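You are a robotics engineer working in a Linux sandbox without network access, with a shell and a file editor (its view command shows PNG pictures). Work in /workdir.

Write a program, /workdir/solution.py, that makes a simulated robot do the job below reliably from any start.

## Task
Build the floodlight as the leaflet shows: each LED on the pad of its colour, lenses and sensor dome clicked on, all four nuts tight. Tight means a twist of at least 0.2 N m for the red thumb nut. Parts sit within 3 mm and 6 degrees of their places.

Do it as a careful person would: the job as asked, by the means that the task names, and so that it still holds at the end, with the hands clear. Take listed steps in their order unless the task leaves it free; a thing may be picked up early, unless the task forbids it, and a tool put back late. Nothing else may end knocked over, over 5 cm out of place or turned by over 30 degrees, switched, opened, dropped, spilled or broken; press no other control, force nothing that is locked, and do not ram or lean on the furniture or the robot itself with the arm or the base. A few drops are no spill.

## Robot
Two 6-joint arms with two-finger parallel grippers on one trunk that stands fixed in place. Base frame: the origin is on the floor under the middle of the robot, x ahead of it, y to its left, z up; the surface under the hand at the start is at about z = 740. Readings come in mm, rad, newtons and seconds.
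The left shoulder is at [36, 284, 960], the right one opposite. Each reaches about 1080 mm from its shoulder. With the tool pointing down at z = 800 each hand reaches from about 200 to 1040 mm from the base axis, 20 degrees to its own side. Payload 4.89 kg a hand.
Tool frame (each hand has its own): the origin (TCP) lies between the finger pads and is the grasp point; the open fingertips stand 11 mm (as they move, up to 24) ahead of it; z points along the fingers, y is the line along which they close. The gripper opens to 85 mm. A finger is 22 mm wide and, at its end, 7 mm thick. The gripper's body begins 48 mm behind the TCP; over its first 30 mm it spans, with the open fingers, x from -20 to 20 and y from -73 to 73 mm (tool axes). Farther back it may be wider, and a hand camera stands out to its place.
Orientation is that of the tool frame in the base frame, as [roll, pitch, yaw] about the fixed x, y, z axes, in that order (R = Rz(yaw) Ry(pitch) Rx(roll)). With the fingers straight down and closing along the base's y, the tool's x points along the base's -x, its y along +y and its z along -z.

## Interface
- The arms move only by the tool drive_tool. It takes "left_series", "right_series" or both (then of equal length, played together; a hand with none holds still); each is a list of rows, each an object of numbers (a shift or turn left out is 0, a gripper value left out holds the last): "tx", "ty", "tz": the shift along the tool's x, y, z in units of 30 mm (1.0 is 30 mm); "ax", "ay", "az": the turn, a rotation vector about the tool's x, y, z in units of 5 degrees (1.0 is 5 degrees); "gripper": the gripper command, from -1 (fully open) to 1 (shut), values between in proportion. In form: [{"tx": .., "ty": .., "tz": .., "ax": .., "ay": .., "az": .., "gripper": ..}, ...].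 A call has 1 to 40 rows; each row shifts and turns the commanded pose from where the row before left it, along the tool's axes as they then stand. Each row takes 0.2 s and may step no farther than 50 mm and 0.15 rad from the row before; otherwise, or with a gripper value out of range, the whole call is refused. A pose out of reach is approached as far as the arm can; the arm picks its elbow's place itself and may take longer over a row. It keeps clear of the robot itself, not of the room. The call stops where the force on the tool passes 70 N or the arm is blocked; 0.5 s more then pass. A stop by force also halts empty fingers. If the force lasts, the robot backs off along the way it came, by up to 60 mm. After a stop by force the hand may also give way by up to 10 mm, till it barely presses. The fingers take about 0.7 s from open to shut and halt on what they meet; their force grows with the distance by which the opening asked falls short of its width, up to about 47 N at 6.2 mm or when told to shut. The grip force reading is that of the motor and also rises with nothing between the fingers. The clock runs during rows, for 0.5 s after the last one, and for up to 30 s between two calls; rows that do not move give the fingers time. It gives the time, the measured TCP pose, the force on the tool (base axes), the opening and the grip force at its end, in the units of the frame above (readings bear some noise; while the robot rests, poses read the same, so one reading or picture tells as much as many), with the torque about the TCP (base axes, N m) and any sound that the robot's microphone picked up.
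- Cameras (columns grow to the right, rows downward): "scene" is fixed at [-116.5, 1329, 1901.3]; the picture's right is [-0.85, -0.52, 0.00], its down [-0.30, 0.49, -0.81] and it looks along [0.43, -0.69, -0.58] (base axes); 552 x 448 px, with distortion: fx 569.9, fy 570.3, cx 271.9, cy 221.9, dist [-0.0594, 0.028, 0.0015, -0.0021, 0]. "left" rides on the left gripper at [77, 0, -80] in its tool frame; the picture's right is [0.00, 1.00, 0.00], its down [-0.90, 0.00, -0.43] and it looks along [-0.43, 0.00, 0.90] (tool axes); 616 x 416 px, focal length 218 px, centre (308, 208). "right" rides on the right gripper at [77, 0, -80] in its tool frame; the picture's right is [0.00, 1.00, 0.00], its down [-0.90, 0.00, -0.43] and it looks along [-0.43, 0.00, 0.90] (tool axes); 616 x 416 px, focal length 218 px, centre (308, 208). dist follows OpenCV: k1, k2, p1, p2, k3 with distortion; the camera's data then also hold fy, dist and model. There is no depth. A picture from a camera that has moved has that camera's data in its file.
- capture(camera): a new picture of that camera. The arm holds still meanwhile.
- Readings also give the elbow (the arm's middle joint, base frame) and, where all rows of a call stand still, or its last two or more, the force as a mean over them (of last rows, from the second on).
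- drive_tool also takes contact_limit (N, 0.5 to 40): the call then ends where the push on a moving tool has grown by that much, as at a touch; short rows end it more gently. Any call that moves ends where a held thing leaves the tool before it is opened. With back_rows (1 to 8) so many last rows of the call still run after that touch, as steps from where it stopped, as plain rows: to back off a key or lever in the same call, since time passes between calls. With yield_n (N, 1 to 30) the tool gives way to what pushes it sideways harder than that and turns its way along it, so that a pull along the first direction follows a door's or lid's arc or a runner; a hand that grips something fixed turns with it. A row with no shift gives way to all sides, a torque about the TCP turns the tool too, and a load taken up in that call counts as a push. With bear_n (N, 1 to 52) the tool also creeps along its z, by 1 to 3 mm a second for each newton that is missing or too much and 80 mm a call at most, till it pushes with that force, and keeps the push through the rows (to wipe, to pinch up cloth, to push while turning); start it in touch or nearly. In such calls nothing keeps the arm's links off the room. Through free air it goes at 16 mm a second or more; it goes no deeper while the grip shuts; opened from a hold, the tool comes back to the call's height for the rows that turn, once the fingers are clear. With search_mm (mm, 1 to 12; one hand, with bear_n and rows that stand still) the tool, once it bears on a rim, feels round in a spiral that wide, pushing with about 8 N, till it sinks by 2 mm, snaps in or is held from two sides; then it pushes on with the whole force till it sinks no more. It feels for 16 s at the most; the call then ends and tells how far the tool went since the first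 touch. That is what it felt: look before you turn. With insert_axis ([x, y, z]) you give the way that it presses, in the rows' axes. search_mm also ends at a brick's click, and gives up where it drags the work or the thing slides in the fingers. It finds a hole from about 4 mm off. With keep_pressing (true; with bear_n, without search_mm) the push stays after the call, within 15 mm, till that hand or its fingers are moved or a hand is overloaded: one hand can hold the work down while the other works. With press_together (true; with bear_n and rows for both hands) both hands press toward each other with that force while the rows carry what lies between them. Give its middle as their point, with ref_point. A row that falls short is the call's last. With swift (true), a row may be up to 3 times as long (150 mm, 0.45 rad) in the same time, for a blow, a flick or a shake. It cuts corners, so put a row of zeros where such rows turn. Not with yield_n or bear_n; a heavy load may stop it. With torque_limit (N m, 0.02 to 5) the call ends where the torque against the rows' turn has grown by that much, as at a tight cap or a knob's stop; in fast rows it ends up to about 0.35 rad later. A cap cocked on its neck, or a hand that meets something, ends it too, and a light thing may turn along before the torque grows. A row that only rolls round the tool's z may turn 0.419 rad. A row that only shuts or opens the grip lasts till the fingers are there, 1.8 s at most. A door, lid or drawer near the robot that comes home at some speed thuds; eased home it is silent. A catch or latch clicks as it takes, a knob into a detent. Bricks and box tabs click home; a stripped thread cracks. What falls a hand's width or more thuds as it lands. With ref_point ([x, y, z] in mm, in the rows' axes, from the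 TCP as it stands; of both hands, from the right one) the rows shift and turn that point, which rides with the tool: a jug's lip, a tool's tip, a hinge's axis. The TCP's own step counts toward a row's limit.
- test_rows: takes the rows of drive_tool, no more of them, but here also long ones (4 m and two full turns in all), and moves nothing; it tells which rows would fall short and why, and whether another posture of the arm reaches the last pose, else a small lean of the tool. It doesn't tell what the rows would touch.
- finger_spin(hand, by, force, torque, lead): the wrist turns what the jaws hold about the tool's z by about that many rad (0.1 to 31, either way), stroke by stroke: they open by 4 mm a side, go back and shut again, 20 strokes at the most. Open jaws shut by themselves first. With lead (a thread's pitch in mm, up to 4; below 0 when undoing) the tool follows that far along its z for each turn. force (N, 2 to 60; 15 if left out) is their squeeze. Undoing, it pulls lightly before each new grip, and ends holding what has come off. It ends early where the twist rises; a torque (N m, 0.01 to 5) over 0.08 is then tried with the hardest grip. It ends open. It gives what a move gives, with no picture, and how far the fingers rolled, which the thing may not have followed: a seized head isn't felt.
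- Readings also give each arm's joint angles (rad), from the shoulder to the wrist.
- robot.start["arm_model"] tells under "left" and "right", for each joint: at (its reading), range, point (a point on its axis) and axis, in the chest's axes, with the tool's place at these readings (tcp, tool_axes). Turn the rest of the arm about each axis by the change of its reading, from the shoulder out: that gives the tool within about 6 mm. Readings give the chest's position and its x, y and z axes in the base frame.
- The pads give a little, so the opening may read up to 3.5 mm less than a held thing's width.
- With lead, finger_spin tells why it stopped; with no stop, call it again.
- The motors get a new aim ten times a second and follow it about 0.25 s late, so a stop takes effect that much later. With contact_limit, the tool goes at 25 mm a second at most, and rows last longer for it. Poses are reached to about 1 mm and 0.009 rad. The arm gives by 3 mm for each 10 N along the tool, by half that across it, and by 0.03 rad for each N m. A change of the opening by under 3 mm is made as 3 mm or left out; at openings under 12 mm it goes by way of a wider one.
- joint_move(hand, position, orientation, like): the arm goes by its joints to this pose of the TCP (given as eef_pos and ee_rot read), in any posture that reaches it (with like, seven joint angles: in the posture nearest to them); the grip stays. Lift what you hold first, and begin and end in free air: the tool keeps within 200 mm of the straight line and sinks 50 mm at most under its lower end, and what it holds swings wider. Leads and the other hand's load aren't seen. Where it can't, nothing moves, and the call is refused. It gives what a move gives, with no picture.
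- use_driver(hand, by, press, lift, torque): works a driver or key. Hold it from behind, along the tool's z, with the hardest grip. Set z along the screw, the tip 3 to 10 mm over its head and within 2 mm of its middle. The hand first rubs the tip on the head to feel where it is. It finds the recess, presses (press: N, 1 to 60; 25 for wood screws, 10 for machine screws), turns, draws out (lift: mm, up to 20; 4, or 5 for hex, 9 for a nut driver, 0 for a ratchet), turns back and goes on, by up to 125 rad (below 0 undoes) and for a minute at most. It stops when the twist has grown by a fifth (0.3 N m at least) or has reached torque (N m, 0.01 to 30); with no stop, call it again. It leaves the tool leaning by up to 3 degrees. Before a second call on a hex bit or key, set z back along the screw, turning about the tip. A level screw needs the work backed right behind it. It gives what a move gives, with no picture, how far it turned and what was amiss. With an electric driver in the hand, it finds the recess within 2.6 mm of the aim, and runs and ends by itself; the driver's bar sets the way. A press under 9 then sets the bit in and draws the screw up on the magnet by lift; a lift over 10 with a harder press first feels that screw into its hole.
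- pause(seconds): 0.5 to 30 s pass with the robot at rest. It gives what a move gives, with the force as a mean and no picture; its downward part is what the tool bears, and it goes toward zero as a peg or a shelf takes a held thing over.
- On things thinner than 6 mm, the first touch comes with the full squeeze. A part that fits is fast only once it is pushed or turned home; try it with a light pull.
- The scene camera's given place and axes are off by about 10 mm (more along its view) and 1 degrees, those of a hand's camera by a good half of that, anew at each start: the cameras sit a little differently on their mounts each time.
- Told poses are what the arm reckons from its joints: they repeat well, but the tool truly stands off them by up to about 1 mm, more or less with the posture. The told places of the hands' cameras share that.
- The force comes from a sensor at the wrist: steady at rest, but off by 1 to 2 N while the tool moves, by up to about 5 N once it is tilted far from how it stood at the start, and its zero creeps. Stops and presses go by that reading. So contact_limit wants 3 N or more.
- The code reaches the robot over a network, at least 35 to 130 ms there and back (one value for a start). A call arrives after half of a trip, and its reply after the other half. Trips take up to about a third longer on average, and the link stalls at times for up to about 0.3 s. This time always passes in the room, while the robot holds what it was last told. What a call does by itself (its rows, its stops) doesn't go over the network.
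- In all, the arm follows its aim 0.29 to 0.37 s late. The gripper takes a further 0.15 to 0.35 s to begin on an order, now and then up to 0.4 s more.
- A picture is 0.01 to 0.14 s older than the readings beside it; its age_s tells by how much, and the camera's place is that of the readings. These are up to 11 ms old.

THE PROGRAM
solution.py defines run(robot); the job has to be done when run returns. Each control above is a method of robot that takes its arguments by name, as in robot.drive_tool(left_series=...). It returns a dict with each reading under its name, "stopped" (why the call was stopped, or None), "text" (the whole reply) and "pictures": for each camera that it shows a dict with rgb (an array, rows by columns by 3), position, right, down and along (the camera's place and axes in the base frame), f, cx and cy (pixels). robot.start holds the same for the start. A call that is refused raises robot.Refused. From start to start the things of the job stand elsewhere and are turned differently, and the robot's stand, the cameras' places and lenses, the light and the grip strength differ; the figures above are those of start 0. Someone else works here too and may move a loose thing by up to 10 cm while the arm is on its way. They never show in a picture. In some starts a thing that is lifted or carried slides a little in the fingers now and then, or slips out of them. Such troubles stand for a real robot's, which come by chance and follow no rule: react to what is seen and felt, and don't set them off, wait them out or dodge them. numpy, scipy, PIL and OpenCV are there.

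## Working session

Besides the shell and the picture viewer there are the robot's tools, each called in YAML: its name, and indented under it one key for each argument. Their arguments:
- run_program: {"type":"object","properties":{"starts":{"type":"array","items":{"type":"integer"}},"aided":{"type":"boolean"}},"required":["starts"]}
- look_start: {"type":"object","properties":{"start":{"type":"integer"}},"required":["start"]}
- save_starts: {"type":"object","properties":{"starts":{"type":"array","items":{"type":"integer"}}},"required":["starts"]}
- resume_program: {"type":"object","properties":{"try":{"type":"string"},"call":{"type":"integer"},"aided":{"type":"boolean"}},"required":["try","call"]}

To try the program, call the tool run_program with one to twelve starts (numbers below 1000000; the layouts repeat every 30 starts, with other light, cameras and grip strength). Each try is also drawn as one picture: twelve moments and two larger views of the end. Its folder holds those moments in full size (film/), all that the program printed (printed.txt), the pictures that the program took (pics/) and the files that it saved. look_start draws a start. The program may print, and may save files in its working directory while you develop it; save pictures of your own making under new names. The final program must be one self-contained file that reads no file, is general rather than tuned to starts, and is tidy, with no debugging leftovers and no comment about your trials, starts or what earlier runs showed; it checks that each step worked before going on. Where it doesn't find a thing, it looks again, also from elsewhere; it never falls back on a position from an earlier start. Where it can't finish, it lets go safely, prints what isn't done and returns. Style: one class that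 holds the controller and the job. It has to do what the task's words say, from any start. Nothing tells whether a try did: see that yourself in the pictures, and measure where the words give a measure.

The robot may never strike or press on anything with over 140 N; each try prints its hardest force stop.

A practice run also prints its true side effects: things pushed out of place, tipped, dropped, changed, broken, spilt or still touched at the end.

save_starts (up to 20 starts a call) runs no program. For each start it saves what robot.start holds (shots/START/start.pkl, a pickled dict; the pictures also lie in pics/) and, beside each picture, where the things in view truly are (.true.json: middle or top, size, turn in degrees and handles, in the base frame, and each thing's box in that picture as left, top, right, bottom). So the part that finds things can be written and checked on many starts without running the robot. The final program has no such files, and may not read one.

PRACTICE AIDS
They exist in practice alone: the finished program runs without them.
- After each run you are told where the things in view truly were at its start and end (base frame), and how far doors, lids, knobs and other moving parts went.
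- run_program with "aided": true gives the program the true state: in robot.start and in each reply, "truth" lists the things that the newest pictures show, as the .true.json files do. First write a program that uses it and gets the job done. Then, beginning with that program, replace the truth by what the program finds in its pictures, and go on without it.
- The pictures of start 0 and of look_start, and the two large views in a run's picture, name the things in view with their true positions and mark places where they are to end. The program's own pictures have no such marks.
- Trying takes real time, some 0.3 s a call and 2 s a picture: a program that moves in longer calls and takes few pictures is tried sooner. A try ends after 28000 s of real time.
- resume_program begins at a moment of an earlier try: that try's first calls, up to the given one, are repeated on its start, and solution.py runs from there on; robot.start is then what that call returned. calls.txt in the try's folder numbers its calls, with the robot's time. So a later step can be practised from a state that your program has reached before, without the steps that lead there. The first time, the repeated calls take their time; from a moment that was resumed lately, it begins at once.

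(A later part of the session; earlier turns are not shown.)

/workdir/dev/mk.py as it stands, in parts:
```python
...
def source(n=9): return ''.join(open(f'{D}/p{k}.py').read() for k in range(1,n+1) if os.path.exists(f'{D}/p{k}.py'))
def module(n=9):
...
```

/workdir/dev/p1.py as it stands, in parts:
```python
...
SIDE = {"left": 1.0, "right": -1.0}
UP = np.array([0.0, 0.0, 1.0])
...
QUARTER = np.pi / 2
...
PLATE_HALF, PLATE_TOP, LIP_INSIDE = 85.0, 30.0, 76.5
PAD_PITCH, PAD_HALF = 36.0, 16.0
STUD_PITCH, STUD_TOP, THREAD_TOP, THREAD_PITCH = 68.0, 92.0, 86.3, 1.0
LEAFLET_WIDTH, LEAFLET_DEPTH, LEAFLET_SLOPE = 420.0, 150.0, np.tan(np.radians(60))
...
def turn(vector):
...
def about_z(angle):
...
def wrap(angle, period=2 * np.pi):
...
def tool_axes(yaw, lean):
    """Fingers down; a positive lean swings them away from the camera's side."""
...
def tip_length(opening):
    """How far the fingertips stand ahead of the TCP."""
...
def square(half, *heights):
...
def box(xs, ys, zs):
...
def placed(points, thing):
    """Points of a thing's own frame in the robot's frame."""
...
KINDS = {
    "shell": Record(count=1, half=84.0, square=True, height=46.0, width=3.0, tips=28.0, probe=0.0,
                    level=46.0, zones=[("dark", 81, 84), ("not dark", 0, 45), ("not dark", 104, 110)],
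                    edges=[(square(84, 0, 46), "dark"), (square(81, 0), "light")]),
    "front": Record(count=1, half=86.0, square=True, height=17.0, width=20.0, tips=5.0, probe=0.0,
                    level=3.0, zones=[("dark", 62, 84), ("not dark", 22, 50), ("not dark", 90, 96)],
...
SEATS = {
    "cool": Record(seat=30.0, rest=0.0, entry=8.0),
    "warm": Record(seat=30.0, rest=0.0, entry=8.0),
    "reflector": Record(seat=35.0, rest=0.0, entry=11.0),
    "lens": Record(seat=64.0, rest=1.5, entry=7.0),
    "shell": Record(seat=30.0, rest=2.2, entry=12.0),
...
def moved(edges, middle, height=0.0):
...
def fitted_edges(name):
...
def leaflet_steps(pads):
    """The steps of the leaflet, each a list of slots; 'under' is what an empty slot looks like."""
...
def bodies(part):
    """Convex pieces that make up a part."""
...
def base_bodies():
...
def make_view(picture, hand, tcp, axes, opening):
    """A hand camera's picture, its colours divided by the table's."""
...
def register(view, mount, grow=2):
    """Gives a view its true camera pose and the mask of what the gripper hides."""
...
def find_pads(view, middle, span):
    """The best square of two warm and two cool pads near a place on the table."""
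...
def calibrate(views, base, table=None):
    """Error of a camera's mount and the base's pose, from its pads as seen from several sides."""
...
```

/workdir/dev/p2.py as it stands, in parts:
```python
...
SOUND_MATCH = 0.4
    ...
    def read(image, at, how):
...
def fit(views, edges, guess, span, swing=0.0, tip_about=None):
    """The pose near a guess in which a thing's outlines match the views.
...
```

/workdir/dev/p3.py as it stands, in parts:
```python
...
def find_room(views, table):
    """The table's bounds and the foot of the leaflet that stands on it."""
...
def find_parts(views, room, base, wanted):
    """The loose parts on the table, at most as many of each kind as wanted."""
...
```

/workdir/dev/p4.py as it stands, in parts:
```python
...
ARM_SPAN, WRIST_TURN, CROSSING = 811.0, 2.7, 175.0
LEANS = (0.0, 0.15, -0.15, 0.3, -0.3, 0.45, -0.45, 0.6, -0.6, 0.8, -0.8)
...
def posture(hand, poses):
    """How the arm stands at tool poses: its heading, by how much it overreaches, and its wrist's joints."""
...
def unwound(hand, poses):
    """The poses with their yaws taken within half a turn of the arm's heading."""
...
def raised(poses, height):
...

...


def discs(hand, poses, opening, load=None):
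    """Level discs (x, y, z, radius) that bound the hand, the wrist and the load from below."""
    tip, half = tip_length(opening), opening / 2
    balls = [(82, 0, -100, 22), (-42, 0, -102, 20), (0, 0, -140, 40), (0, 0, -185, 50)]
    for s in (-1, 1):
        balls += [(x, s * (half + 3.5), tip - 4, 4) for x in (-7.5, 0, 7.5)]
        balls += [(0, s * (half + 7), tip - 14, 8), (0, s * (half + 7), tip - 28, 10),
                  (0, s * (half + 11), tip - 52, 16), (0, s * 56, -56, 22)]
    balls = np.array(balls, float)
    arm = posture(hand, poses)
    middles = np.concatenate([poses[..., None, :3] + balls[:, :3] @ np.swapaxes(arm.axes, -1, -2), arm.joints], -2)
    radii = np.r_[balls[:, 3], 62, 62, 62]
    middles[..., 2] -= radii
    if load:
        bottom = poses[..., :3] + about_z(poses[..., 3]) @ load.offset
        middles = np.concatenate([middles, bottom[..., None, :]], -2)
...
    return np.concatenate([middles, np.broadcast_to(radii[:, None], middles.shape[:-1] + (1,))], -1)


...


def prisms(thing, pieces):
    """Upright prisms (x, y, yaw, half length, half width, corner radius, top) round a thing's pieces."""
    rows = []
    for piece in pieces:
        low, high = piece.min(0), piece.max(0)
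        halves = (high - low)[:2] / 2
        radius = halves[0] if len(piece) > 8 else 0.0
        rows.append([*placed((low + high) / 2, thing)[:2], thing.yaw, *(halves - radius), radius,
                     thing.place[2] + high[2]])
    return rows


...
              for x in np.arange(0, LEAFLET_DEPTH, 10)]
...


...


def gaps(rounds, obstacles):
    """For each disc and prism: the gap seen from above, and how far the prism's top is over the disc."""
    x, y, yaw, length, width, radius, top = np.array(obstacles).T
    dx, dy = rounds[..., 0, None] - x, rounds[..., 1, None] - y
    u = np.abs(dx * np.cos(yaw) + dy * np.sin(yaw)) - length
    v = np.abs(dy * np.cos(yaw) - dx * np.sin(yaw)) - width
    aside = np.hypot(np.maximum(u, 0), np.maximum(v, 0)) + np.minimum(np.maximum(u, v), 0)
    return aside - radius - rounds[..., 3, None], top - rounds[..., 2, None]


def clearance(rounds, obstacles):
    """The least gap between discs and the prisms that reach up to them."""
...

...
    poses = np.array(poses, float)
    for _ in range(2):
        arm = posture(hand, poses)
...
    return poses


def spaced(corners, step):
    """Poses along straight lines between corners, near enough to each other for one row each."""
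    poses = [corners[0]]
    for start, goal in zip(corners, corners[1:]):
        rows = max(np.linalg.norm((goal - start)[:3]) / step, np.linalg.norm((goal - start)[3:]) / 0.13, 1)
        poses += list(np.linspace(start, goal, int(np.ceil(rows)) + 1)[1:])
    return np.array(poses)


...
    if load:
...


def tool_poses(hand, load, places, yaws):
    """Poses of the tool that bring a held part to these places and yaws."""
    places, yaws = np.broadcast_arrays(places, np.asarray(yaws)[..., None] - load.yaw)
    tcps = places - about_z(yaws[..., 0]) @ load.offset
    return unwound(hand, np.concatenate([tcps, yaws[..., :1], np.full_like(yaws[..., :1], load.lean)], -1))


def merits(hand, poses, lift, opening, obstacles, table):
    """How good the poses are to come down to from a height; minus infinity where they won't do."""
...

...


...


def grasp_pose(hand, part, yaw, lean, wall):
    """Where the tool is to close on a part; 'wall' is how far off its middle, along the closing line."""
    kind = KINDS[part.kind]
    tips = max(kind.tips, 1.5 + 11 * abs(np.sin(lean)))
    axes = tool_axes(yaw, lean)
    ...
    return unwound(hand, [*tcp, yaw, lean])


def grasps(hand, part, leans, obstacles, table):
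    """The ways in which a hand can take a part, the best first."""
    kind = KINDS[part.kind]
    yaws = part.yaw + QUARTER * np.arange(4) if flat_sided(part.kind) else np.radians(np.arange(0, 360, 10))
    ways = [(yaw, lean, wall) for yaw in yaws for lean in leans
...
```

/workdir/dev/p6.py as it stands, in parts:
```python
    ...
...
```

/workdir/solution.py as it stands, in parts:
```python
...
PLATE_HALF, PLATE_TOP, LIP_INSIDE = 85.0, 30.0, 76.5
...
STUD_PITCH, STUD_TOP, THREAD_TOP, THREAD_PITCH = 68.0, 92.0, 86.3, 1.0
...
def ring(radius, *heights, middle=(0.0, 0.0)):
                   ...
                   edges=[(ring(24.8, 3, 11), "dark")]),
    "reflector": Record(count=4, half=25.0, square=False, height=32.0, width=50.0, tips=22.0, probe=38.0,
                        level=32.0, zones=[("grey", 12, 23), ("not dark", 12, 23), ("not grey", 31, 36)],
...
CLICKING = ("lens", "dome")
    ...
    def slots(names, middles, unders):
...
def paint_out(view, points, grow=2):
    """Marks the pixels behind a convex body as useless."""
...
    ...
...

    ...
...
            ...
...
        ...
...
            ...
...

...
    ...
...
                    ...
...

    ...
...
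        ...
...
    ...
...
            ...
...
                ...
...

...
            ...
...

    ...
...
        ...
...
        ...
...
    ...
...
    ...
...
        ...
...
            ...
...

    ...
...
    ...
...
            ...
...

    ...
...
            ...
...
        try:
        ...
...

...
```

```bash
cd /workdir/dev; python - <<'E'
s=open('p4.py').read()
a=s.index('def room_prisms'); b=s.index('def gaps')
s=s[:a]+'''def leaflet_prisms(room):
    """The leaflet as a flight of stairs."""
    stairs = [box((x, LEAFLET_DEPTH), room.leaflet.ys, (0, (x + 10) * LEAFLET_SLOPE))
              for x in np.arange(0, LEAFLET_DEPTH, 10)]
    return prisms(Record(place=np.array([room.leaflet.x, 0, room.table]), yaw=0.0), stairs)


def block(xs, ys, top):
    return prisms(Record(place=np.zeros(3), yaw=0.0), [box(xs, ys, (0, top))])


'''+s[b:]
a=s.index('def within_reach'); b=s.index('def spaced')
s=s[:a]+'''def within_reach(hand, poses, opening, load, wall):
    """The poses, drawn in where the arm would overreach or come nearer to the wall than at their ends."""
    poses = np.array(poses, float)
    for _ in range(2):
        arm = posture(hand, poses)
        poses[:, :3] -= 1.03 * np.maximum(arm.excess, 0)[:, None] * arm.ahead
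        rounds = discs(hand, poses, opening, load)
        edge = (rounds[..., 1] - rounds[..., 3]).min(-1)
        poses[:, 1] += np.maximum(min(wall + 5, edge[0], edge[-1]) - edge, 0)
    return poses


'''+s[b:]
a=s.index('def route'); b=s.index('def tool_poses')
s=s[:a]+'''def route(hand, start, goal, opening, load, hurdles, wall):
    """Poses that lead straight up, over the hurdles (as low as is safe with a load) and straight down."""
    ends = np.array([start, goal])
    if load:
        ends[:, 2] = ends[:, 2].min()
    line = within_reach(hand, spaced(ends, 35), opening, load, wall)
    aside, over = gaps(discs(hand, line, opening, load), hurdles)
    line[:, 2] = maximum_filter1d(line[:, 2] + np.where(aside < 14, over + 10, 0).max((-1, -2)).clip(0), 3)
    up, down = raised(start, max(line[0, 2] - start[2], 0)), raised(goal, max(line[-1, 2] - goal[2], 0))
    path = spaced([start, up, up, *line[1:-1], down, down, goal], 38)
    return spaced([start, *within_reach(hand, path, opening, load, wall)[1:]], 42)[1:]


'''+s[b:]
s=s.replace('''        radii = np.r_[radii, kind.half * (1.42 if kind.square else 1.0)]''','''        radii = np.r_[radii, extent(load.kind)]''').replace('''        kind = KINDS[load.kind]
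        bottom''','''        bottom''')
s=s.replace('''def discs(hand''','''def extent(name):
    return KINDS[name].half * (np.sqrt(2) if KINDS[name].square else 1.0)


def discs(hand''')
a=s.index('def hold('); b=s.index('def grasp_pose')
s=s[:a]+'''def flat_sided(name):
    return KINDS[name].square and name != "front"


def hold(part, pose, wall):
    """How a part lies in a hand that has closed on it at this pose; a round part takes the hand's yaw."""
    yaw = part.yaw - pose[3] if KINDS[part.kind].square else 0.0
    squared = -wrap(yaw, QUARTER) if flat_sided(part.kind) else 0.0
    offset = about_z(squared - pose[3]) @ (part.place - pose[:3])
    offset[1] = -wall
    return Record(kind=part.kind, offset=offset, yaw=yaw + squared, lean=pose[4])


'''+s[b:]
s=s.replace('''    flat = kind.square and part.kind != "front"
    yaws = part.yaw + QUARTER * np.arange(4) if flat else''','''    yaws = part.yaw + QUARTER * np.arange(4) if flat_sided(part.kind) else''')
open('p4.py','w').write(s)
E
cat > p5.py <<'E'


# ---------------------------------------------------------------- the controller and the job

TABLE_ABOUT = 740.0
SURVEY = [(480, 330, 0.0), (480, 110, 0.0), (600, -10, 0.0), (720, 110, 0.0), (800, 250, 0.15), (720, 330, 0.0)]
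SURVEY_SHIFTS = [(0, 0), (45, 40), (-50, -40), (-45, 45), (40, -45)]
ROUND_THE_BASE = [(0, 0, 150, 0.0, 0.0), (0, 0, 150, 1.75, 0.0), (-20, 40, 240, 0.87, 0.0),
                  (-20, -40, 240, -0.87, 0.0), (0, 0, 150, -1.75, 0.0), (-70, 0, 150, 0.0, 0.6)]
OVER_STUDS, LOOK_HEIGHT = STUD_TOP + 8, 145.0
SLIDE_PIXELS = 1.3
NUT_TORQUE = 0.3
TRIES = 6


class Builder:
    """Drives the arms and builds the floodlight. A step that goes wrong raises RuntimeError."""

    def __init__(self, robot):
        self.robot, self.reading = robot, robot.start
        self.aim = {hand: self.frame(hand) for hand in SIDE}
        self.mount = {hand: np.zeros(6) for hand in SIDE}
        self.table = TABLE_ABOUT
        self.room = self.base = self.load = self.busy = None
        self.steps, self.loose = [], []
        self.clicks = self.surveys = 0

    # ------------------------------------------------------------ readings

    def frame(self, hand):
        return Record(place=np.array(self.reading[hand + "_eef_pos"], float),
                      axes=Rotation.from_euler("xyz", self.reading[hand + "_ee_rot"]).as_matrix())

    def pose(self, hand):
        frame = self.frame(hand)
        yaw = np.arctan2(-frame.axes[0, 1], frame.axes[1, 1])
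        return unwound(hand, [*frame.place, yaw, np.arcsin(frame.axes[:, 2] @ about_z(yaw)[:, 0])])

    def opening(self, hand):
        return self.reading[hand + "_grip_width"]

    def push(self, hand):
        return self.reading[hand + "_force"][2]

    def note(self, reply):
        self.reading = reply
        self.clicks += "snap" in str(reply.get("heard"))

    def look(self, hand):
        frame = self.frame(hand)
        picture = self.robot.capture(camera=hand)["pictures"][hand]
        return register(make_view(picture, hand, frame.place, frame.axes, self.opening(hand)), self.mount[hand])

    # ------------------------------------------------------------ motion

    def drive(self, hand, rows, **options):
        self.note(self.robot.drive_tool(**{hand + "_series": rows}, **options))

    def track(self, hand, aim, stopped):
        """Reckons the commanded pose, from which the next rows start, out of the aim and the reading."""
        frame = self.frame(hand)
        shift, swing = frame.place - aim.place, Rotation.from_matrix(aim.axes.T @ frame.axes).as_rotvec()
        self.aim[hand] = Record(place=frame.place if stopped or np.abs(shift).max() > 3 else aim.place + 0.6 * shift,
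                                axes=frame.axes if np.abs(swing).max() > 0.02 else aim.axes @ turn(0.15 * swing))

    def follow(self, hand, poses, **options):
        """Drives the tool through poses, a row for each. Tells whether it got to the end."""
        aim, rows = self.aim[hand], []
        for pose in poses:
            goal = Record(place=pose[:3], axes=tool_axes(*pose[3:]))
            shift = (goal.place - aim.place) @ aim.axes / 30
            swing = Rotation.from_matrix(aim.axes.T @ goal.axes).as_rotvec(degrees=True) / 5
            rows.append(dict(zip(("tx", "ty", "tz", "ax", "ay", "az"), map(float, [*shift, *swing]))))
            aim = goal
        for first in range(0, len(rows), 40):
            self.drive(hand, rows[first:first + 40], **options)
            if self.reading["stopped"]:
                break
        self.track(hand, aim, self.reading["stopped"])
        self.check_load(hand)
        return not self.reading["stopped"] and np.linalg.norm(self.frame(hand).place - aim.place) < 6

    def check_load(self, hand):
        if self.load and self.opening(hand) < max(KINDS[self.load.kind].width - 4.5, 1.2):
            name, self.load = self.load.kind, None
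            raise RuntimeError(f"the {name} part has left the fingers")

    def grip(self, hand, opening):
        self.drive(hand, [{"gripper": float(np.clip(1 - 2 * opening / 85, -1, 1))}])

    def hurdles(self):
        """What a travelling hand stays over: any loose part wherever it may lie, the base and the leaflet."""
        tallest = max([KINDS[slot.kind].height for slot in self.open_slots()], default=0.0)
        things = block((0, 2000), (-2000, 2000), self.table + tallest)
        if self.base:
            things += prisms(self.base, [square(PLATE_HALF + 3, 0, STUD_TOP + 14)])
        return things + (leaflet_prisms(self.room) if self.room else [])

    def travel(self, hand, goal, opening=None):
        """Takes a hand through free air to a pose, once the other hand is out of the way."""
        if self.busy not in (None, hand):
            self.park(self.busy)
        self.busy = hand
        if opening is not None and abs(opening - self.opening(hand)) > 1.5:
            self.grip(hand, opening)
        path = route(hand, self.pose(hand), unwound(hand, goal), self.opening(hand), self.load, self.hurdles(),
                     self.room.ys[0] if self.room else -np.inf)
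        if not self.follow(hand, path):
            raise RuntimeError(f"the {hand} arm did not get to its goal: {self.reading['stopped']}")

    def rise(self, hand):
        """Lifts a hand straight up until it is over all that stands near."""
        pose = self.pose(hand)
        aside, over = gaps(discs(hand, pose, 85, self.load), self.hurdles())
        height = np.where(aside < 14, over + 10, 0).max()
        if height > 1:
            self.travel(hand, raised(pose, height))

    def park(self, hand):
        self.travel(hand, [430, 360 * SIDE[hand], self.table + 310, 0, 0])
        self.busy = None

    def lower(self, hand, pose, step=5.0):
        """Goes to a pose slowly, stopping at a touch. Tells whether it got there."""
        return self.follow(hand, spaced([self.pose(hand), pose], step)[1:], contact_limit=4)

    def settle(self, hand, pose):
        """Gets to a pose exactly; the hop upward takes the servos out of their dead band."""
        for _ in range(4):
            miss = self.pose(hand) - pose
            if np.linalg.norm(miss[:2]) < 0.4 and abs(miss[2]) < 1.5 and np.abs(miss[3:]).max() < 0.006:
                return
            self.follow(hand, [raised(pose, 3), pose])

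    def ease(self, hand, idle):
        """Takes the push off the tool without leaving what it rests on."""
        for _ in range(3):
            push = self.push(hand) - idle
            if push > 4:
                self.drive(hand, [{"tz": float(-0.3 * (push - 2) / 30)}])
        self.track(hand, self.aim[hand], True)

    def feel(self, hand, pose, height):
        """Comes down on a pose from a height. Gives how far over it the tool met something, and the idle force."""
        if not self.lower(hand, raised(pose, height)):
            return self.pose(hand)[2] - pose[2], self.push(hand) - 8
        self.settle(hand, raised(pose, height))
        idle = self.push(hand)
        self.lower(hand, raised(pose, -4), 1.5)
        return self.pose(hand)[2] - pose[2], idle

    def press(self, hand, forces):
        """Pushes down harder and harder till something clicks or the tool sinks on without a click."""
        clicks, start = self.clicks, self.pose(hand)[2]
        for force in forces:
            self.drive(hand, [{}] * 4, bear_n=force)
            if self.clicks > clicks or self.pose(hand)[2] < start - 3:
                return

    # ------------------------------------------------------------ getting to know the table

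    def open_slots(self):
        return [slot for step in self.steps for slot in step if not slot.done]

    def scan(self, hand):
        """Views of a hand's half of the table, from other places each time."""
        dx, dy = SURVEY_SHIFTS[self.surveys % len(SURVEY_SHIFTS)]
        views = []
        for x, y, lean in SURVEY:
            self.travel(hand, [x + dx, (y + dy) * SIDE[hand], self.table + 270, 0, lean], 85)
            views.append(self.look(hand))
        return views

    def calibrate_hand(self, hand):
        """Scans with a hand and finds the error of its camera's mount on the base. Gives the views."""
        views = self.scan(hand)
        guesses = [find_pads(register(view, np.zeros(6), 12), np.array([750, 0, self.table]), 300) for view in views]
        guess = max(filter(None, guesses), key=lambda found: found.score, default=None)
        if guess is None:
            raise RuntimeError("the base is not in sight")
        middle = np.array([min(guess.place[0] + 10, 770), guess.place[1], self.table, 0, 0])
        for offset in ROUND_THE_BASE:
            self.travel(hand, middle + offset)
            views.append(self.look(hand))
        base = calibrate(views, guess, self.table)
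        if base is None:
            raise RuntimeError("the views of the base do not agree")
        if self.base is None:
            self.base = base
            self.measure_table(hand)
            base = calibrate(views, base, self.table) or base
        self.base, self.mount[hand] = base, base.mount
        return [register(view, base.mount) for view in views]

    def measure_table(self, hand):
        """Takes the table's height from a touch on the base's plate, between its two near pads."""
        spot = placed(np.array([-PAD_PITCH - 30, 0, PLATE_TOP + tip_length(0)]), self.base)
        pose = unwound(hand, [*spot, self.base.yaw - SIDE[hand] * QUARTER, 0])
        self.travel(hand, raised(pose, 25), 0)
        height, _ = self.feel(hand, pose, 8)
        self.rise(hand)
        if abs(height) < 3:
            self.table += height

    def get_bearings(self):
        for hand in SIDE:
            self.park(hand)
        views = []
        for hand in SIDE:
            views += self.attempt(self.calibrate_hand, hand)
        self.steps = leaflet_steps(self.base.pads)
        self.room = find_room(views, self.table)
        while self.room is None:
            self.surveys += 1
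            if self.surveys > TRIES:
                raise RuntimeError("the table and the leaflet cannot be made out")
            self.room = find_room(views + self.scan("right") + self.scan("left"), self.table)
        self.list_parts(views)

    def on_base(self, part):
        return part.place[2] > self.table + PLATE_TOP / 2

    def list_parts(self, views):
        strays = [part for part in self.loose if self.on_base(part)]
        wanted = {name: sum(slot.kind == name for slot in self.open_slots())
                  - sum(part.kind == name for part in strays) for name in KINDS}
        self.loose = strays + find_parts(views, self.room, self.base, wanted)

    def survey(self):
        """Looks the table over again if a part is unaccounted for."""
        if len(self.loose) < len(self.open_slots()):
            self.surveys += 1
            self.list_parts(sum((self.scan(hand) for hand in sorted(SIDE, key=lambda h: h != self.busy)), []))

    def obstacles(self, but=None):
        """All that a hand may meet when it comes down, save one part."""
        fitted = [self.seat(slot) for step in self.steps for slot in step if slot.done]
        things = prisms(self.base, base_bodies()) + leaflet_prisms(self.room)
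        things += block((0, 2000), (-2000, self.room.ys[0]), 3000)
        return things + [row for part in self.loose + fitted if part is not but for row in prisms(part, bodies(part))]

    def seat(self, slot, base=None):
        """A slot's part as it is to sit."""
        base = base or self.base
        return Record(kind=slot.kind, place=placed(np.r_[slot.middle, SEATS[slot.kind].seat], base), yaw=base.yaw)

    def entry(self, hand, seat, load):
        """The best pose from which a hand can set its load on a seat, or None."""
        poses = tool_poses(hand, load, seat.place, seat.yaw + QUARTER * np.arange(4))
        merit = merits(hand, poses, OVER_STUDS - SEATS[seat.kind].seat, KINDS[seat.kind].width + 10,
                       leaflet_prisms(self.room), self.table)
        return poses[merit.argmax()] if np.isfinite(merit.max()) else None

    def takers(self, seat):
        """The hands that reach a seat."""
        kind = KINDS[seat.kind]
        load = Record(kind=seat.kind, offset=-UP * (kind.tips + tip_length(kind.width)), yaw=0.0, lean=0.0)
        return [hand for hand in SIDE if self.entry(hand, seat, load) is not None]

    def look_over(self, hand, pose, name, opening=None):
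        """A view of a seat from over the pose in which the hand sets a part on it."""
        aside = np.r_[about_z(pose[3]) @ [15, 0, LOOK_HEIGHT - SEATS[name].seat], 0, 0]
        self.travel(hand, pose + aside, opening)
        return self.look(hand)

    def sight(self, view, slot):
        """Finds the base anew by its top layer, and a slot's seat by what lies under it."""
        step = next(step for step in self.steps if any(other is slot for other in step))
        layer = sum((moved(fitted_edges(s.kind) if s.done else s.under, s.middle) for s in step), [])
        base = fit([view], layer, self.base, 8, 0.06)
        if base.score < SOUND_MATCH:
            raise RuntimeError("the base is not where it was")
        self.base.place[:2], self.base.yaw = base.place[:2], base.yaw
        seat = self.seat(slot)
        under = fit([view], slot.under, Record(place=np.r_[seat.place[:2], self.table], yaw=seat.yaw), 1.5)
        if under.score > SOUND_MATCH and np.linalg.norm((under.place - seat.place)[:2]) < 2.5:
            seat.place[:2] = under.place[:2]
        return seat
E
```

```text
(no output)
```

```bash
cd /workdir/dev; cat > p6.py <<'E'

    # ------------------------------------------------------------ taking and moving parts

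    def grasps_of(self, parts, leans):
        """The ways of either hand to take one of these parts, the best first."""
        found = [grasp for part in parts for hand in SIDE
                 for grasp in grasps(hand, part, leans, self.obstacles(part), self.table)]
        return sorted(found, key=lambda g: np.linalg.norm(g.part.place - self.base.place) / 150 - g.merit)

    def forget(self, part):
        self.loose = [other for other in self.loose if other is not part]

    def pick(self, grasp):
        """Looks at a part closely and takes it. Gives False if it lies too far off for this grasp."""
        hand, part, kind = grasp.hand, grasp.part, KINDS[grasp.part.kind]
        self.travel(hand, raised(grasp.pose, grasp.lift), grasp.opening)
        seen = fit([self.look(hand)], kind.edges, part, 14, 0.15 if kind.square else 0.0)
        if seen.score < SOUND_MATCH:
            self.forget(part)
            raise RuntimeError(f"the {part.kind} part is not where it was")
        shifted, turned = np.linalg.norm(seen.place - part.place), seen.yaw - part.yaw
        part.place, part.yaw = seen.place, seen.yaw
        if shifted + abs(turned) * kind.half > 5:
            self.rise(hand)
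            return False
        self.forget(part)
        pose = grasp_pose(hand, part, grasp.pose[3] + turned * flat_sided(part.kind), grasp.pose[4], grasp.wall)
        self.settle(hand, raised(pose, grasp.lift))
        if not self.lower(hand, pose):
            raise RuntimeError(f"the fingers met something beside the {part.kind} part")
        self.grip(hand, kind.width - (3 if part.kind == "reflector" else 10))
        if not max(kind.width - 4.5, 1.2) < self.opening(hand) < kind.width + 2:
            self.grip(hand, grasp.opening)
            raise RuntimeError(f"the fingers did not close on the {part.kind} part")
        self.load = hold(part, self.pose(hand), grasp.wall)
        self.load.part, self.load.view = part, self.look(hand)
        return True

    def let_go(self, hand):
        """Opens the fingers a little. Gives the part as it then stands."""
        pose, load, self.load = self.pose(hand), self.load, None
        self.grip(hand, KINDS[load.kind].width + 8)
        return Record(kind=load.kind, place=pose[:3] + about_z(pose[3]) @ load.offset, yaw=pose[3] + load.yaw)

    def free_pose(self, hand, takers, keep_out):
        """A pose that sets the load on a free spot of the table where one of these hands can take it."""
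        kind, radius = KINDS[self.load.kind], extent(self.load.kind)
        obstacles = self.obstacles() + keep_out
        spots = box(np.arange(max(380, self.room.xs[0] + radius + 30), 900, 15), np.arange(-405, 420, 15), [self.table])
        room = clearance(np.c_[spots, np.full(len(spots), radius)][:, None], obstacles)
        upright = np.c_[spots + UP * 100, np.zeros((len(spots), 2))]
        handy = np.any([(posture(taker, upright).excess < -25) & (SIDE[taker] * spots[:, 1] > radius - CROSSING)
                        for taker in takers], axis=0)
        cost = np.linalg.norm(spots - self.pose(hand)[:3], axis=1) - 12 * np.minimum(room, 35)
        for index in np.argsort(cost):
            if handy[index] and room[index] > 5:
                poses = tool_poses(hand, self.load, spots[index], np.radians(np.arange(0, 360, 15)))
                merit = merits(hand, poses, 40, kind.width + 10, obstacles, self.table)
                if np.isfinite(merit.max()):
                    return poses[merit.argmax()]
        raise RuntimeError(f"there is no room to put the {self.load.kind} part down")

    def put_down(self, hand, takers, keep_out=()):
        pose = self.free_pose(hand, takers, list(keep_out))
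        self.travel(hand, raised(pose, 20))
        self.lower(hand, raised(pose, 6))
        idle = self.push(hand)
        self.lower(hand, raised(pose, -3), 1.5)
        self.ease(hand, idle)
        part = self.let_go(hand)
        part.place[2] = self.table
        self.loose.append(part)
        self.rise(hand)

    def shift_aside(self, parts, takers, keep_out=()):
        """Moves one of these parts to a free spot or, if all are hemmed in, a neighbour that is in the way."""
        ways = self.grasps_of(parts, LEANS)
        if not ways:
            x, y, _ = parts[0].place
            neighbours = sorted((other for other in self.loose if other is not parts[0]),
                                key=lambda other: np.linalg.norm(other.place - parts[0].place) - extent(other.kind))
            ways = next(filter(None, (self.grasps_of([other], LEANS) for other in neighbours[:3])), None)
            takers, keep_out = SIDE, [*keep_out, *block((x - 90, x + 90), (y - 90, y + 90), self.table + 1)]
        if not ways:
            raise RuntimeError(f"no hand can take the {parts[0].kind} part")
        if self.pick(ways[0]):
            self.put_down(ways[0].hand, takers, keep_out)

    def fetch(self, slot):
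        """Gets a part for a slot into a hand that can set it there, held upright. Gives that hand."""
        seat = self.seat(slot)
        for _ in range(2 * TRIES):
            parts = [part for part in self.loose if part.kind == slot.kind]
            parts = [part for part in parts if self.on_base(part)] or parts
            if not parts:
                raise RuntimeError(f"no {slot.kind} part is in sight")
            takers = self.takers(seat)
            grasp = next((g for g in self.grasps_of(parts, [0.0]) if (g.hand in takers or g.wall)
                          and self.entry(g.hand, seat, hold(g.part, g.pose, g.wall)) is not None), None)
            if grasp is None:
                self.shift_aside(parts, takers)
                continue
            if slot.kind == "front" and not self.on_base(grasp.part):
                over = np.r_[seat.place + UP * 30, seat.yaw, 0]
                self.sight(self.look_over(grasp.hand, over, slot.kind, 10), slot)
            if self.pick(grasp):
                return grasp.hand
        raise RuntimeError(f"no {slot.kind} part could be taken")

    def pull_base(self):
        """Draws the base toward the robot by its lip until a hand reaches each stud."""
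        for _ in range(4 * TRIES):
            self.survey()
            slots, (x, y, _) = self.open_slots(), self.base.place
            nuts = [slot for slot in slots if slot.kind == "nut"]
            way = next((way for way in range(0, 150, 2) if all(
                self.takers(self.seat(nut, Record(place=self.base.place - [way, 0, 0], yaw=self.base.yaw)))
                for nut in nuts)), None)
            if not way:
                return
            track = block((x - PLATE_HALF - way - 8, x), (y - PLATE_HALF - 5, y + PLATE_HALF + 5), self.table + 1)
            in_way = [part for part in self.loose if clearance(outline_discs(part), track) < 0]
            if in_way:
                self.shift_aside(in_way[:1], SIDE, track)
                continue
            hand = "left" if y > 0 else "right"
            hook = placed(np.array([10 - LIP_INSIDE, 0, PLATE_TOP + 1.5 + tip_length(0)]), self.base)
            pose = unwound(hand, [*hook, self.base.yaw - SIDE[hand] * QUARTER, 0])
            self.travel(hand, raised(pose, 25), 0)
            self.settle(hand, raised(pose, 25))
            self.lower(hand, pose)
            self.follow(hand, spaced([pose, pose - [way + 6, 0, 0, 0, 0]], 4)[1:], contact_limit=25)
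            self.base.place[0] += self.pose(hand)[0] - pose[0] + 3
            self.follow(hand, [self.pose(hand) + [3, 0, 0, 0, 0]])
            over = np.r_[self.base.place + UP * 60, self.base.yaw, 0]
            self.sight(self.look_over(hand, over, slots[0].kind), slots[0])
        raise RuntimeError("the base stays out of reach")

    # ------------------------------------------------------------ fitting parts

    def set_in(self, hand, slot):
        """Sets the load on its seat and lets go. Gives the seat and the tool's pose there."""
        name, fits = slot.kind, SEATS[slot.kind]
        seat = self.seat(slot)
        pose = self.entry(hand, seat, self.load)
        if pose is None:
            raise RuntimeError(f"the {hand} hand does not reach the seat of the {name} part")
        view = self.look_over(hand, pose, name)
        if drift(self.load.view, view, self.load.part) > SLIDE_PIXELS:
            raise RuntimeError(f"the {name} part has slid in the fingers")
        if name != "front":
            now = self.pose(hand)
            held = Record(kind=name, place=now[:3] + about_z(now[3]) @ self.load.offset, yaw=now[3] + self.load.yaw)
            for body in bodies(held):
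                paint_out(view, placed(body, held))
            seat = self.sight(view, slot)
        yaw = pose[3] + self.load.yaw
        pose = tool_poses(hand, self.load, seat.place, yaw + wrap(seat.yaw - yaw, QUARTER))
        self.travel(hand, raised(pose, OVER_STUDS - fits.seat))
        height, idle = self.feel(hand, pose, fits.entry)
        if height > fits.entry:
            raise RuntimeError(f"something is in the way of the {name} part")
        if height > fits.rest + 1.6:
            self.drive(hand, [{}] * 3, bear_n=10, search_mm=3)
            self.aim[hand] = self.frame(hand)
        if name in CLICKING:
            self.press(hand, (15, 25, 35))
        self.ease(hand, idle)
        self.check_load(hand)
        if name == "nut":
            self.load = None
            self.screw_down(hand, pose)
        else:
            self.let_go(hand)
        return seat, pose

    def screw_down(self, hand, seated):
        """Spins a nut down its stud until the twist has risen to the torque."""
        for _ in range(TRIES):
            self.note(self.robot.finger_spin(hand=hand, by=31, lead=THREAD_PITCH, torque=NUT_TORQUE))
            self.aim[hand] = self.frame(hand)
            if "torque" in str(self.reading["stopped"]):
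                self.clicks += 1
            if self.reading["stopped"] or self.pose(hand)[2] < seated[2] - 2:
                return

    def check(self, hand, seat, pose, clicks):
        """Looks at a part that has been set in, feels its height and presses it home if it has yet to click."""
        kind = KINDS[seat.kind]
        seen = fit([self.look_over(hand, pose, seat.kind)], kind.edges, seat, 14, 0.1 if kind.square else 0.0)
        if seen.score < SOUND_MATCH:
            raise RuntimeError(f"the {seat.kind} part is not on its seat")
        seen.kind = seat.kind
        miss = seen.place - seat.place
        top = np.r_[pose[:2] + miss[:2], seat.place[2] + kind.height + tip_length(kind.probe), pose[3:]]
        self.travel(hand, raised(top, 14), kind.probe)
        height, idle = self.feel(hand, top, 4)
        placed_well = np.linalg.norm(miss) < 4 and -2.5 < height < 3.2
        if placed_well and seat.kind in CLICKING and self.clicks == clicks:
            self.press(hand, (20, 30, 40, 47, 52))
            self.ease(hand, idle)
            height = self.pose(hand)[2] - top[2]
        self.rise(hand)
        fast = self.clicks > clicks or seat.kind not in (*CLICKING, "nut")
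        if not (placed_well and fast and height < 2):
            seen.place[2] += max(height, 0)
            self.loose.append(seen)
            raise RuntimeError(f"the {seat.kind} part does not sit right")

    def fill(self, slot):
        self.survey()
        hand = self.fetch(slot)
        clicks = self.clicks
        self.check(hand, *self.set_in(hand, slot), clicks)
        slot.done = True

    # ------------------------------------------------------------ the job

    def make_safe(self):
        """Puts down what is held and lifts the hand clear."""
        if self.load:
            self.put_down(self.busy, [self.busy])
        if self.busy:
            self.rise(self.busy)

    def attempt(self, action, *arguments):
        """Does a step, and does it again if it goes wrong."""
        for _ in range(TRIES):
            try:
                self.make_safe()
                return action(*arguments)
            except RuntimeError as trouble:
                print(f"Trying again: {trouble}.")
        raise RuntimeError("the step failed each time")

    def build(self):
        self.get_bearings()
        self.attempt(self.pull_base)
        for step in self.steps:
            for slot in sorted(step, key=lambda slot: (len(self.takers(self.seat(slot))), -slot.middle[0])):
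                self.attempt(self.fill, slot)

    def run(self):
        try:
            self.build()
            print("The floodlight is built.")
        except (RuntimeError, self.robot.Refused) as trouble:
            missing = ", ".join(slot.kind for slot in self.open_slots()) or "all parts"
            print(f"Stopped: {trouble}. Not fitted: {missing}.")
        try:
            self.make_safe()
            if self.busy:
                self.park(self.busy)
        except (RuntimeError, self.robot.Refused) as trouble:
            print(f"The hands could not be taken clear: {trouble}.")


def run(robot):
    Builder(robot).run()
E
python - <<'E'
s=open('p4.py').read()
s=s.replace('''def prisms(thing''','''def outline_discs(part):
    """Small discs along the outline of a part."""
    half = KINDS[part.kind].half
    points = ring(half, 0)
    if KINDS[part.kind].square:
        points *= half / np.abs(points).max(1, keepdims=True)
    return np.c_[placed(points, part), np.full(len(points), 2.0)]


def prisms(thing''')
open('p4.py','w').write(s)
E
cat > devwrap.py <<'E'


# ======== development wrapper
import pickle, time, traceback
np.set_printoptions(suppress=True, precision=2, linewidth=200)
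LOG, OUT, CUR = [], [], [None]
def say(*a):
    OUT.append(' '.join(str(x) for x in a))
def _r(x):
    return np.round(np.asarray(x, float), 2).tolist()
_fit = fit
def fit(views, edges, guess, span, swing=0.0, tip_about=None):
    r = _fit(views, edges, guess, span, swing, tip_about)
    if len(views) == 1:
        say('   fit', getattr(views[0], 'idx', -1), 'n', len(edges), 'at', _r(r.place), 'd', _r((r.place - guess.place)[:2]), 'dyaw %.2f sc %.2f' % (np.degrees(r.yaw - guess.yaw), r.score))
        LOG.append(('fit', getattr(views[0], 'idx', -1), edges, Record(place=guess.place.copy(), yaw=guess.yaw), span, swing, Record(**{**vars(r), 'place': r.place.copy()}), np.packbits(views[0].clear)))
    return r
_drift = drift
def drift(a, b, part):
    d = _drift(a, b, part); say('   drift', a.idx, b.idx, d); return d
class Spy:
    def __init__(s, r): s.r = r; s.start = r.start; s.Refused = r.Refused; s.n = 0; s.pic = None
    def __getattr__(s, name):
        def call(**kw):
            s.n += 1; r = getattr(s.r, name)(**kw)
            if name == 'capture': s.pic = r
            else:
                h = kw.get('hand') or ('left' if 'left_series' in kw else 'right'); rows = kw.get(h + '_series', [])
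                say(' ', s.n, '%.0fs' % r['time_s'], h[0], name[:6], len(rows), {k: v for k, v in kw.items() if not k.endswith('series') and k != 'hand'} or '', r[h + '_eef_pos'], 'F', r[h + '_force'], 'w', r[h + '_grip_width'], (r['stopped'] or '')[:70], r.get('heard') or '', r.get('fingers rolled') or '')
            return r
        return call
class Dev(Builder):
    def look(s, hand):
        v = Builder.look(s, hand); v.idx = sum(e[0] == 'view' for e in LOG); r = s.robot.pic
        p = dict(r['pictures'][hand]); p['rgb'] = cv2.imencode('.png', p['rgb'])[1]
        LOG.append(('view', v.idx, hand, p, v.tcp, v.tool, v.opening, s.mount[hand], r.get('truth'), s.robot.n, CUR[0]))
        say('   view', v.idx, 'call', s.robot.n); return v
def _trace(name):
    f = getattr(Builder, name)
    def g(s, *a):
        show = [(x.kind, _r(getattr(x, 'middle', getattr(x, 'place', 0)))) if hasattr(x, 'kind') else (x.hand, x.part.kind, _r(x.pose), x.opening, round(x.merit, 1)) if hasattr(x, 'merit') else _r(x) if isinstance(x, np.ndarray) else x if isinstance(x, (str, int, float)) else '.' for x in a]
        old = CUR[0]; CUR[0] = name; say('>', name, *show)
        try: r = f(s, *a)
        except RuntimeError as e: say('!', name, e); raise
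        finally: CUR[0] = old
        if name == 'feel': say('< feel %.2f' % r[0], 'miss', _r((s.pose(a[0]) - a[1])[[0, 1, 3]]))
        if name == 'list_parts': say('< parts', len(s.loose), 'of', len(s.open_slots()), 'table', s.table, 'base', _r(s.base.place), [(p.kind, _r(p.place[:2])) for p in s.loose])
        if name == 'pick' and r: say('< load', _r(s.load.offset), round(s.load.yaw, 3))
        return r
    setattr(Dev, name, g)
for _n in 'fill pick put_down shift_aside set_in check feel list_parts pull_base calibrate_hand screw_down sight'.split(): _trace(_n)
def run(robot):
    t0 = time.time(); b = Dev(Spy(robot))
    try: b.run()
    except Exception: print(traceback.format_exc()[-1500:])
    finally:
        print('calls', b.robot.n, 'sim %.0f s' % b.reading['time_s'], 'real %.0f s' % (time.time() - t0))
        open('trace.txt', 'w').write('\n'.join(OUT) + '\n'); pickle.dump(LOG, open('log.pkl', 'wb'))
E
cat > build.py <<'E'
import sys,mk
open('/workdir/solution.py','w').write(mk.source()+('' if 'final' in sys.argv else open(mk.D+'/devwrap.py').read()))
E
python build.py; python -m pyflakes ../solution.py 2>&1 | head; python -c "import mk; mk.module()"; wc -l ../solution.py
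```

```text
python3.13: No module named pyflakes
1325 ../solution.py
```

run_program:
  starts: [0]
  aided: true

```text
start 0: the program ran to its end; ended at 1718 s after 593 calls; force stops 0; side effects: none; picture: runs/019_start0/film.png
truly, at the start (base frame, mm): warm flood led middle [532.0, -12.0, 746.0], turned 114.0 degrees; flood reflector middle [831.0, 483.0, 756.0], turned 98.0 degrees; cool flood led middle [637.0, 283.0, 746.0], turned -105.0 degrees; flood reflector middle [743.0, 453.0, 756.0], turned 120.0 degrees; warm flood led middle [422.0, -175.0, 746.0], turned -83.0 degrees; flood reflector middle [525.0, 71.0, 756.0], turned -35.0 degrees; cool flood led middle [550.0, -102.0, 746.0], turned -117.0 degrees; flood reflector middle [506.0, 292.0, 756.0], turned 80.0 degrees; floodlight shell middle [813.0, 237.0, 763.0], turned -68.0 degrees; floodlight front middle [795.0, -215.0, 748.0], turned -90.0 degrees; flood lens middle [637.0, -250.0, 745.0], turned 28.0 degrees; red thumb nut middle [615.0, 375.0, 747.0], turned 108.0 degrees; flood lens middle [430.0, -109.0, 745.0], turned 87.0 degrees; red thumb nut middle [602.0, 209.0, 747.0], turned -15.0 degrees; flood lens middle [750.0, -371.0, 745.0], turned -92.0 degrees; flood lens middle [500.0, -246.0, 745.0], turned -90.0 degrees
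truly, at the end (base frame, mm): warm flood led middle [736.0, -20.0, 776.0], turned 90.0 degrees; flood reflector middle [663.0, 51.0, 791.0], turned 88.0 degrees; cool flood led middle [664.0, -21.0, 776.0], turned -90.0 degrees; flood reflector middle [664.0, -22.0, 791.0], turned 110.0 degrees; warm flood led middle [663.0, 51.0, 776.0], turned -180.0 degrees; flood reflector middle [736.0, -20.0, 791.0], turned -15.0 degrees; cool flood led middle [735.0, 51.0, 776.0], turned -90.0 degrees; flood reflector middle [734.0, 51.0, 791.0], turned 88.0 degrees; floodlight shell middle [700.0, 15.0, 793.0], turned -90.0 degrees; floodlight front middle [699.0, 16.0, 824.0], turned -90.0 degrees; flood lens middle [736.0, -20.0, 810.0], turned 30.0 degrees; red thumb nut middle [767.0, 83.0, 827.0], turned 78.0 degrees; flood lens middle [734.0, 51.0, 810.0], turned 125.0 degrees; red thumb nut middle [768.0, -53.0, 827.0], turned -31.0 degrees; flood lens middle [663.0, 51.0, 810.0], turned -81.0 degrees; red thumb nut middle [632.0, -53.0, 827.0], turned 111.0 degrees
The floodlight is built.
calls 593 sim 1718 s real 2173 s
```

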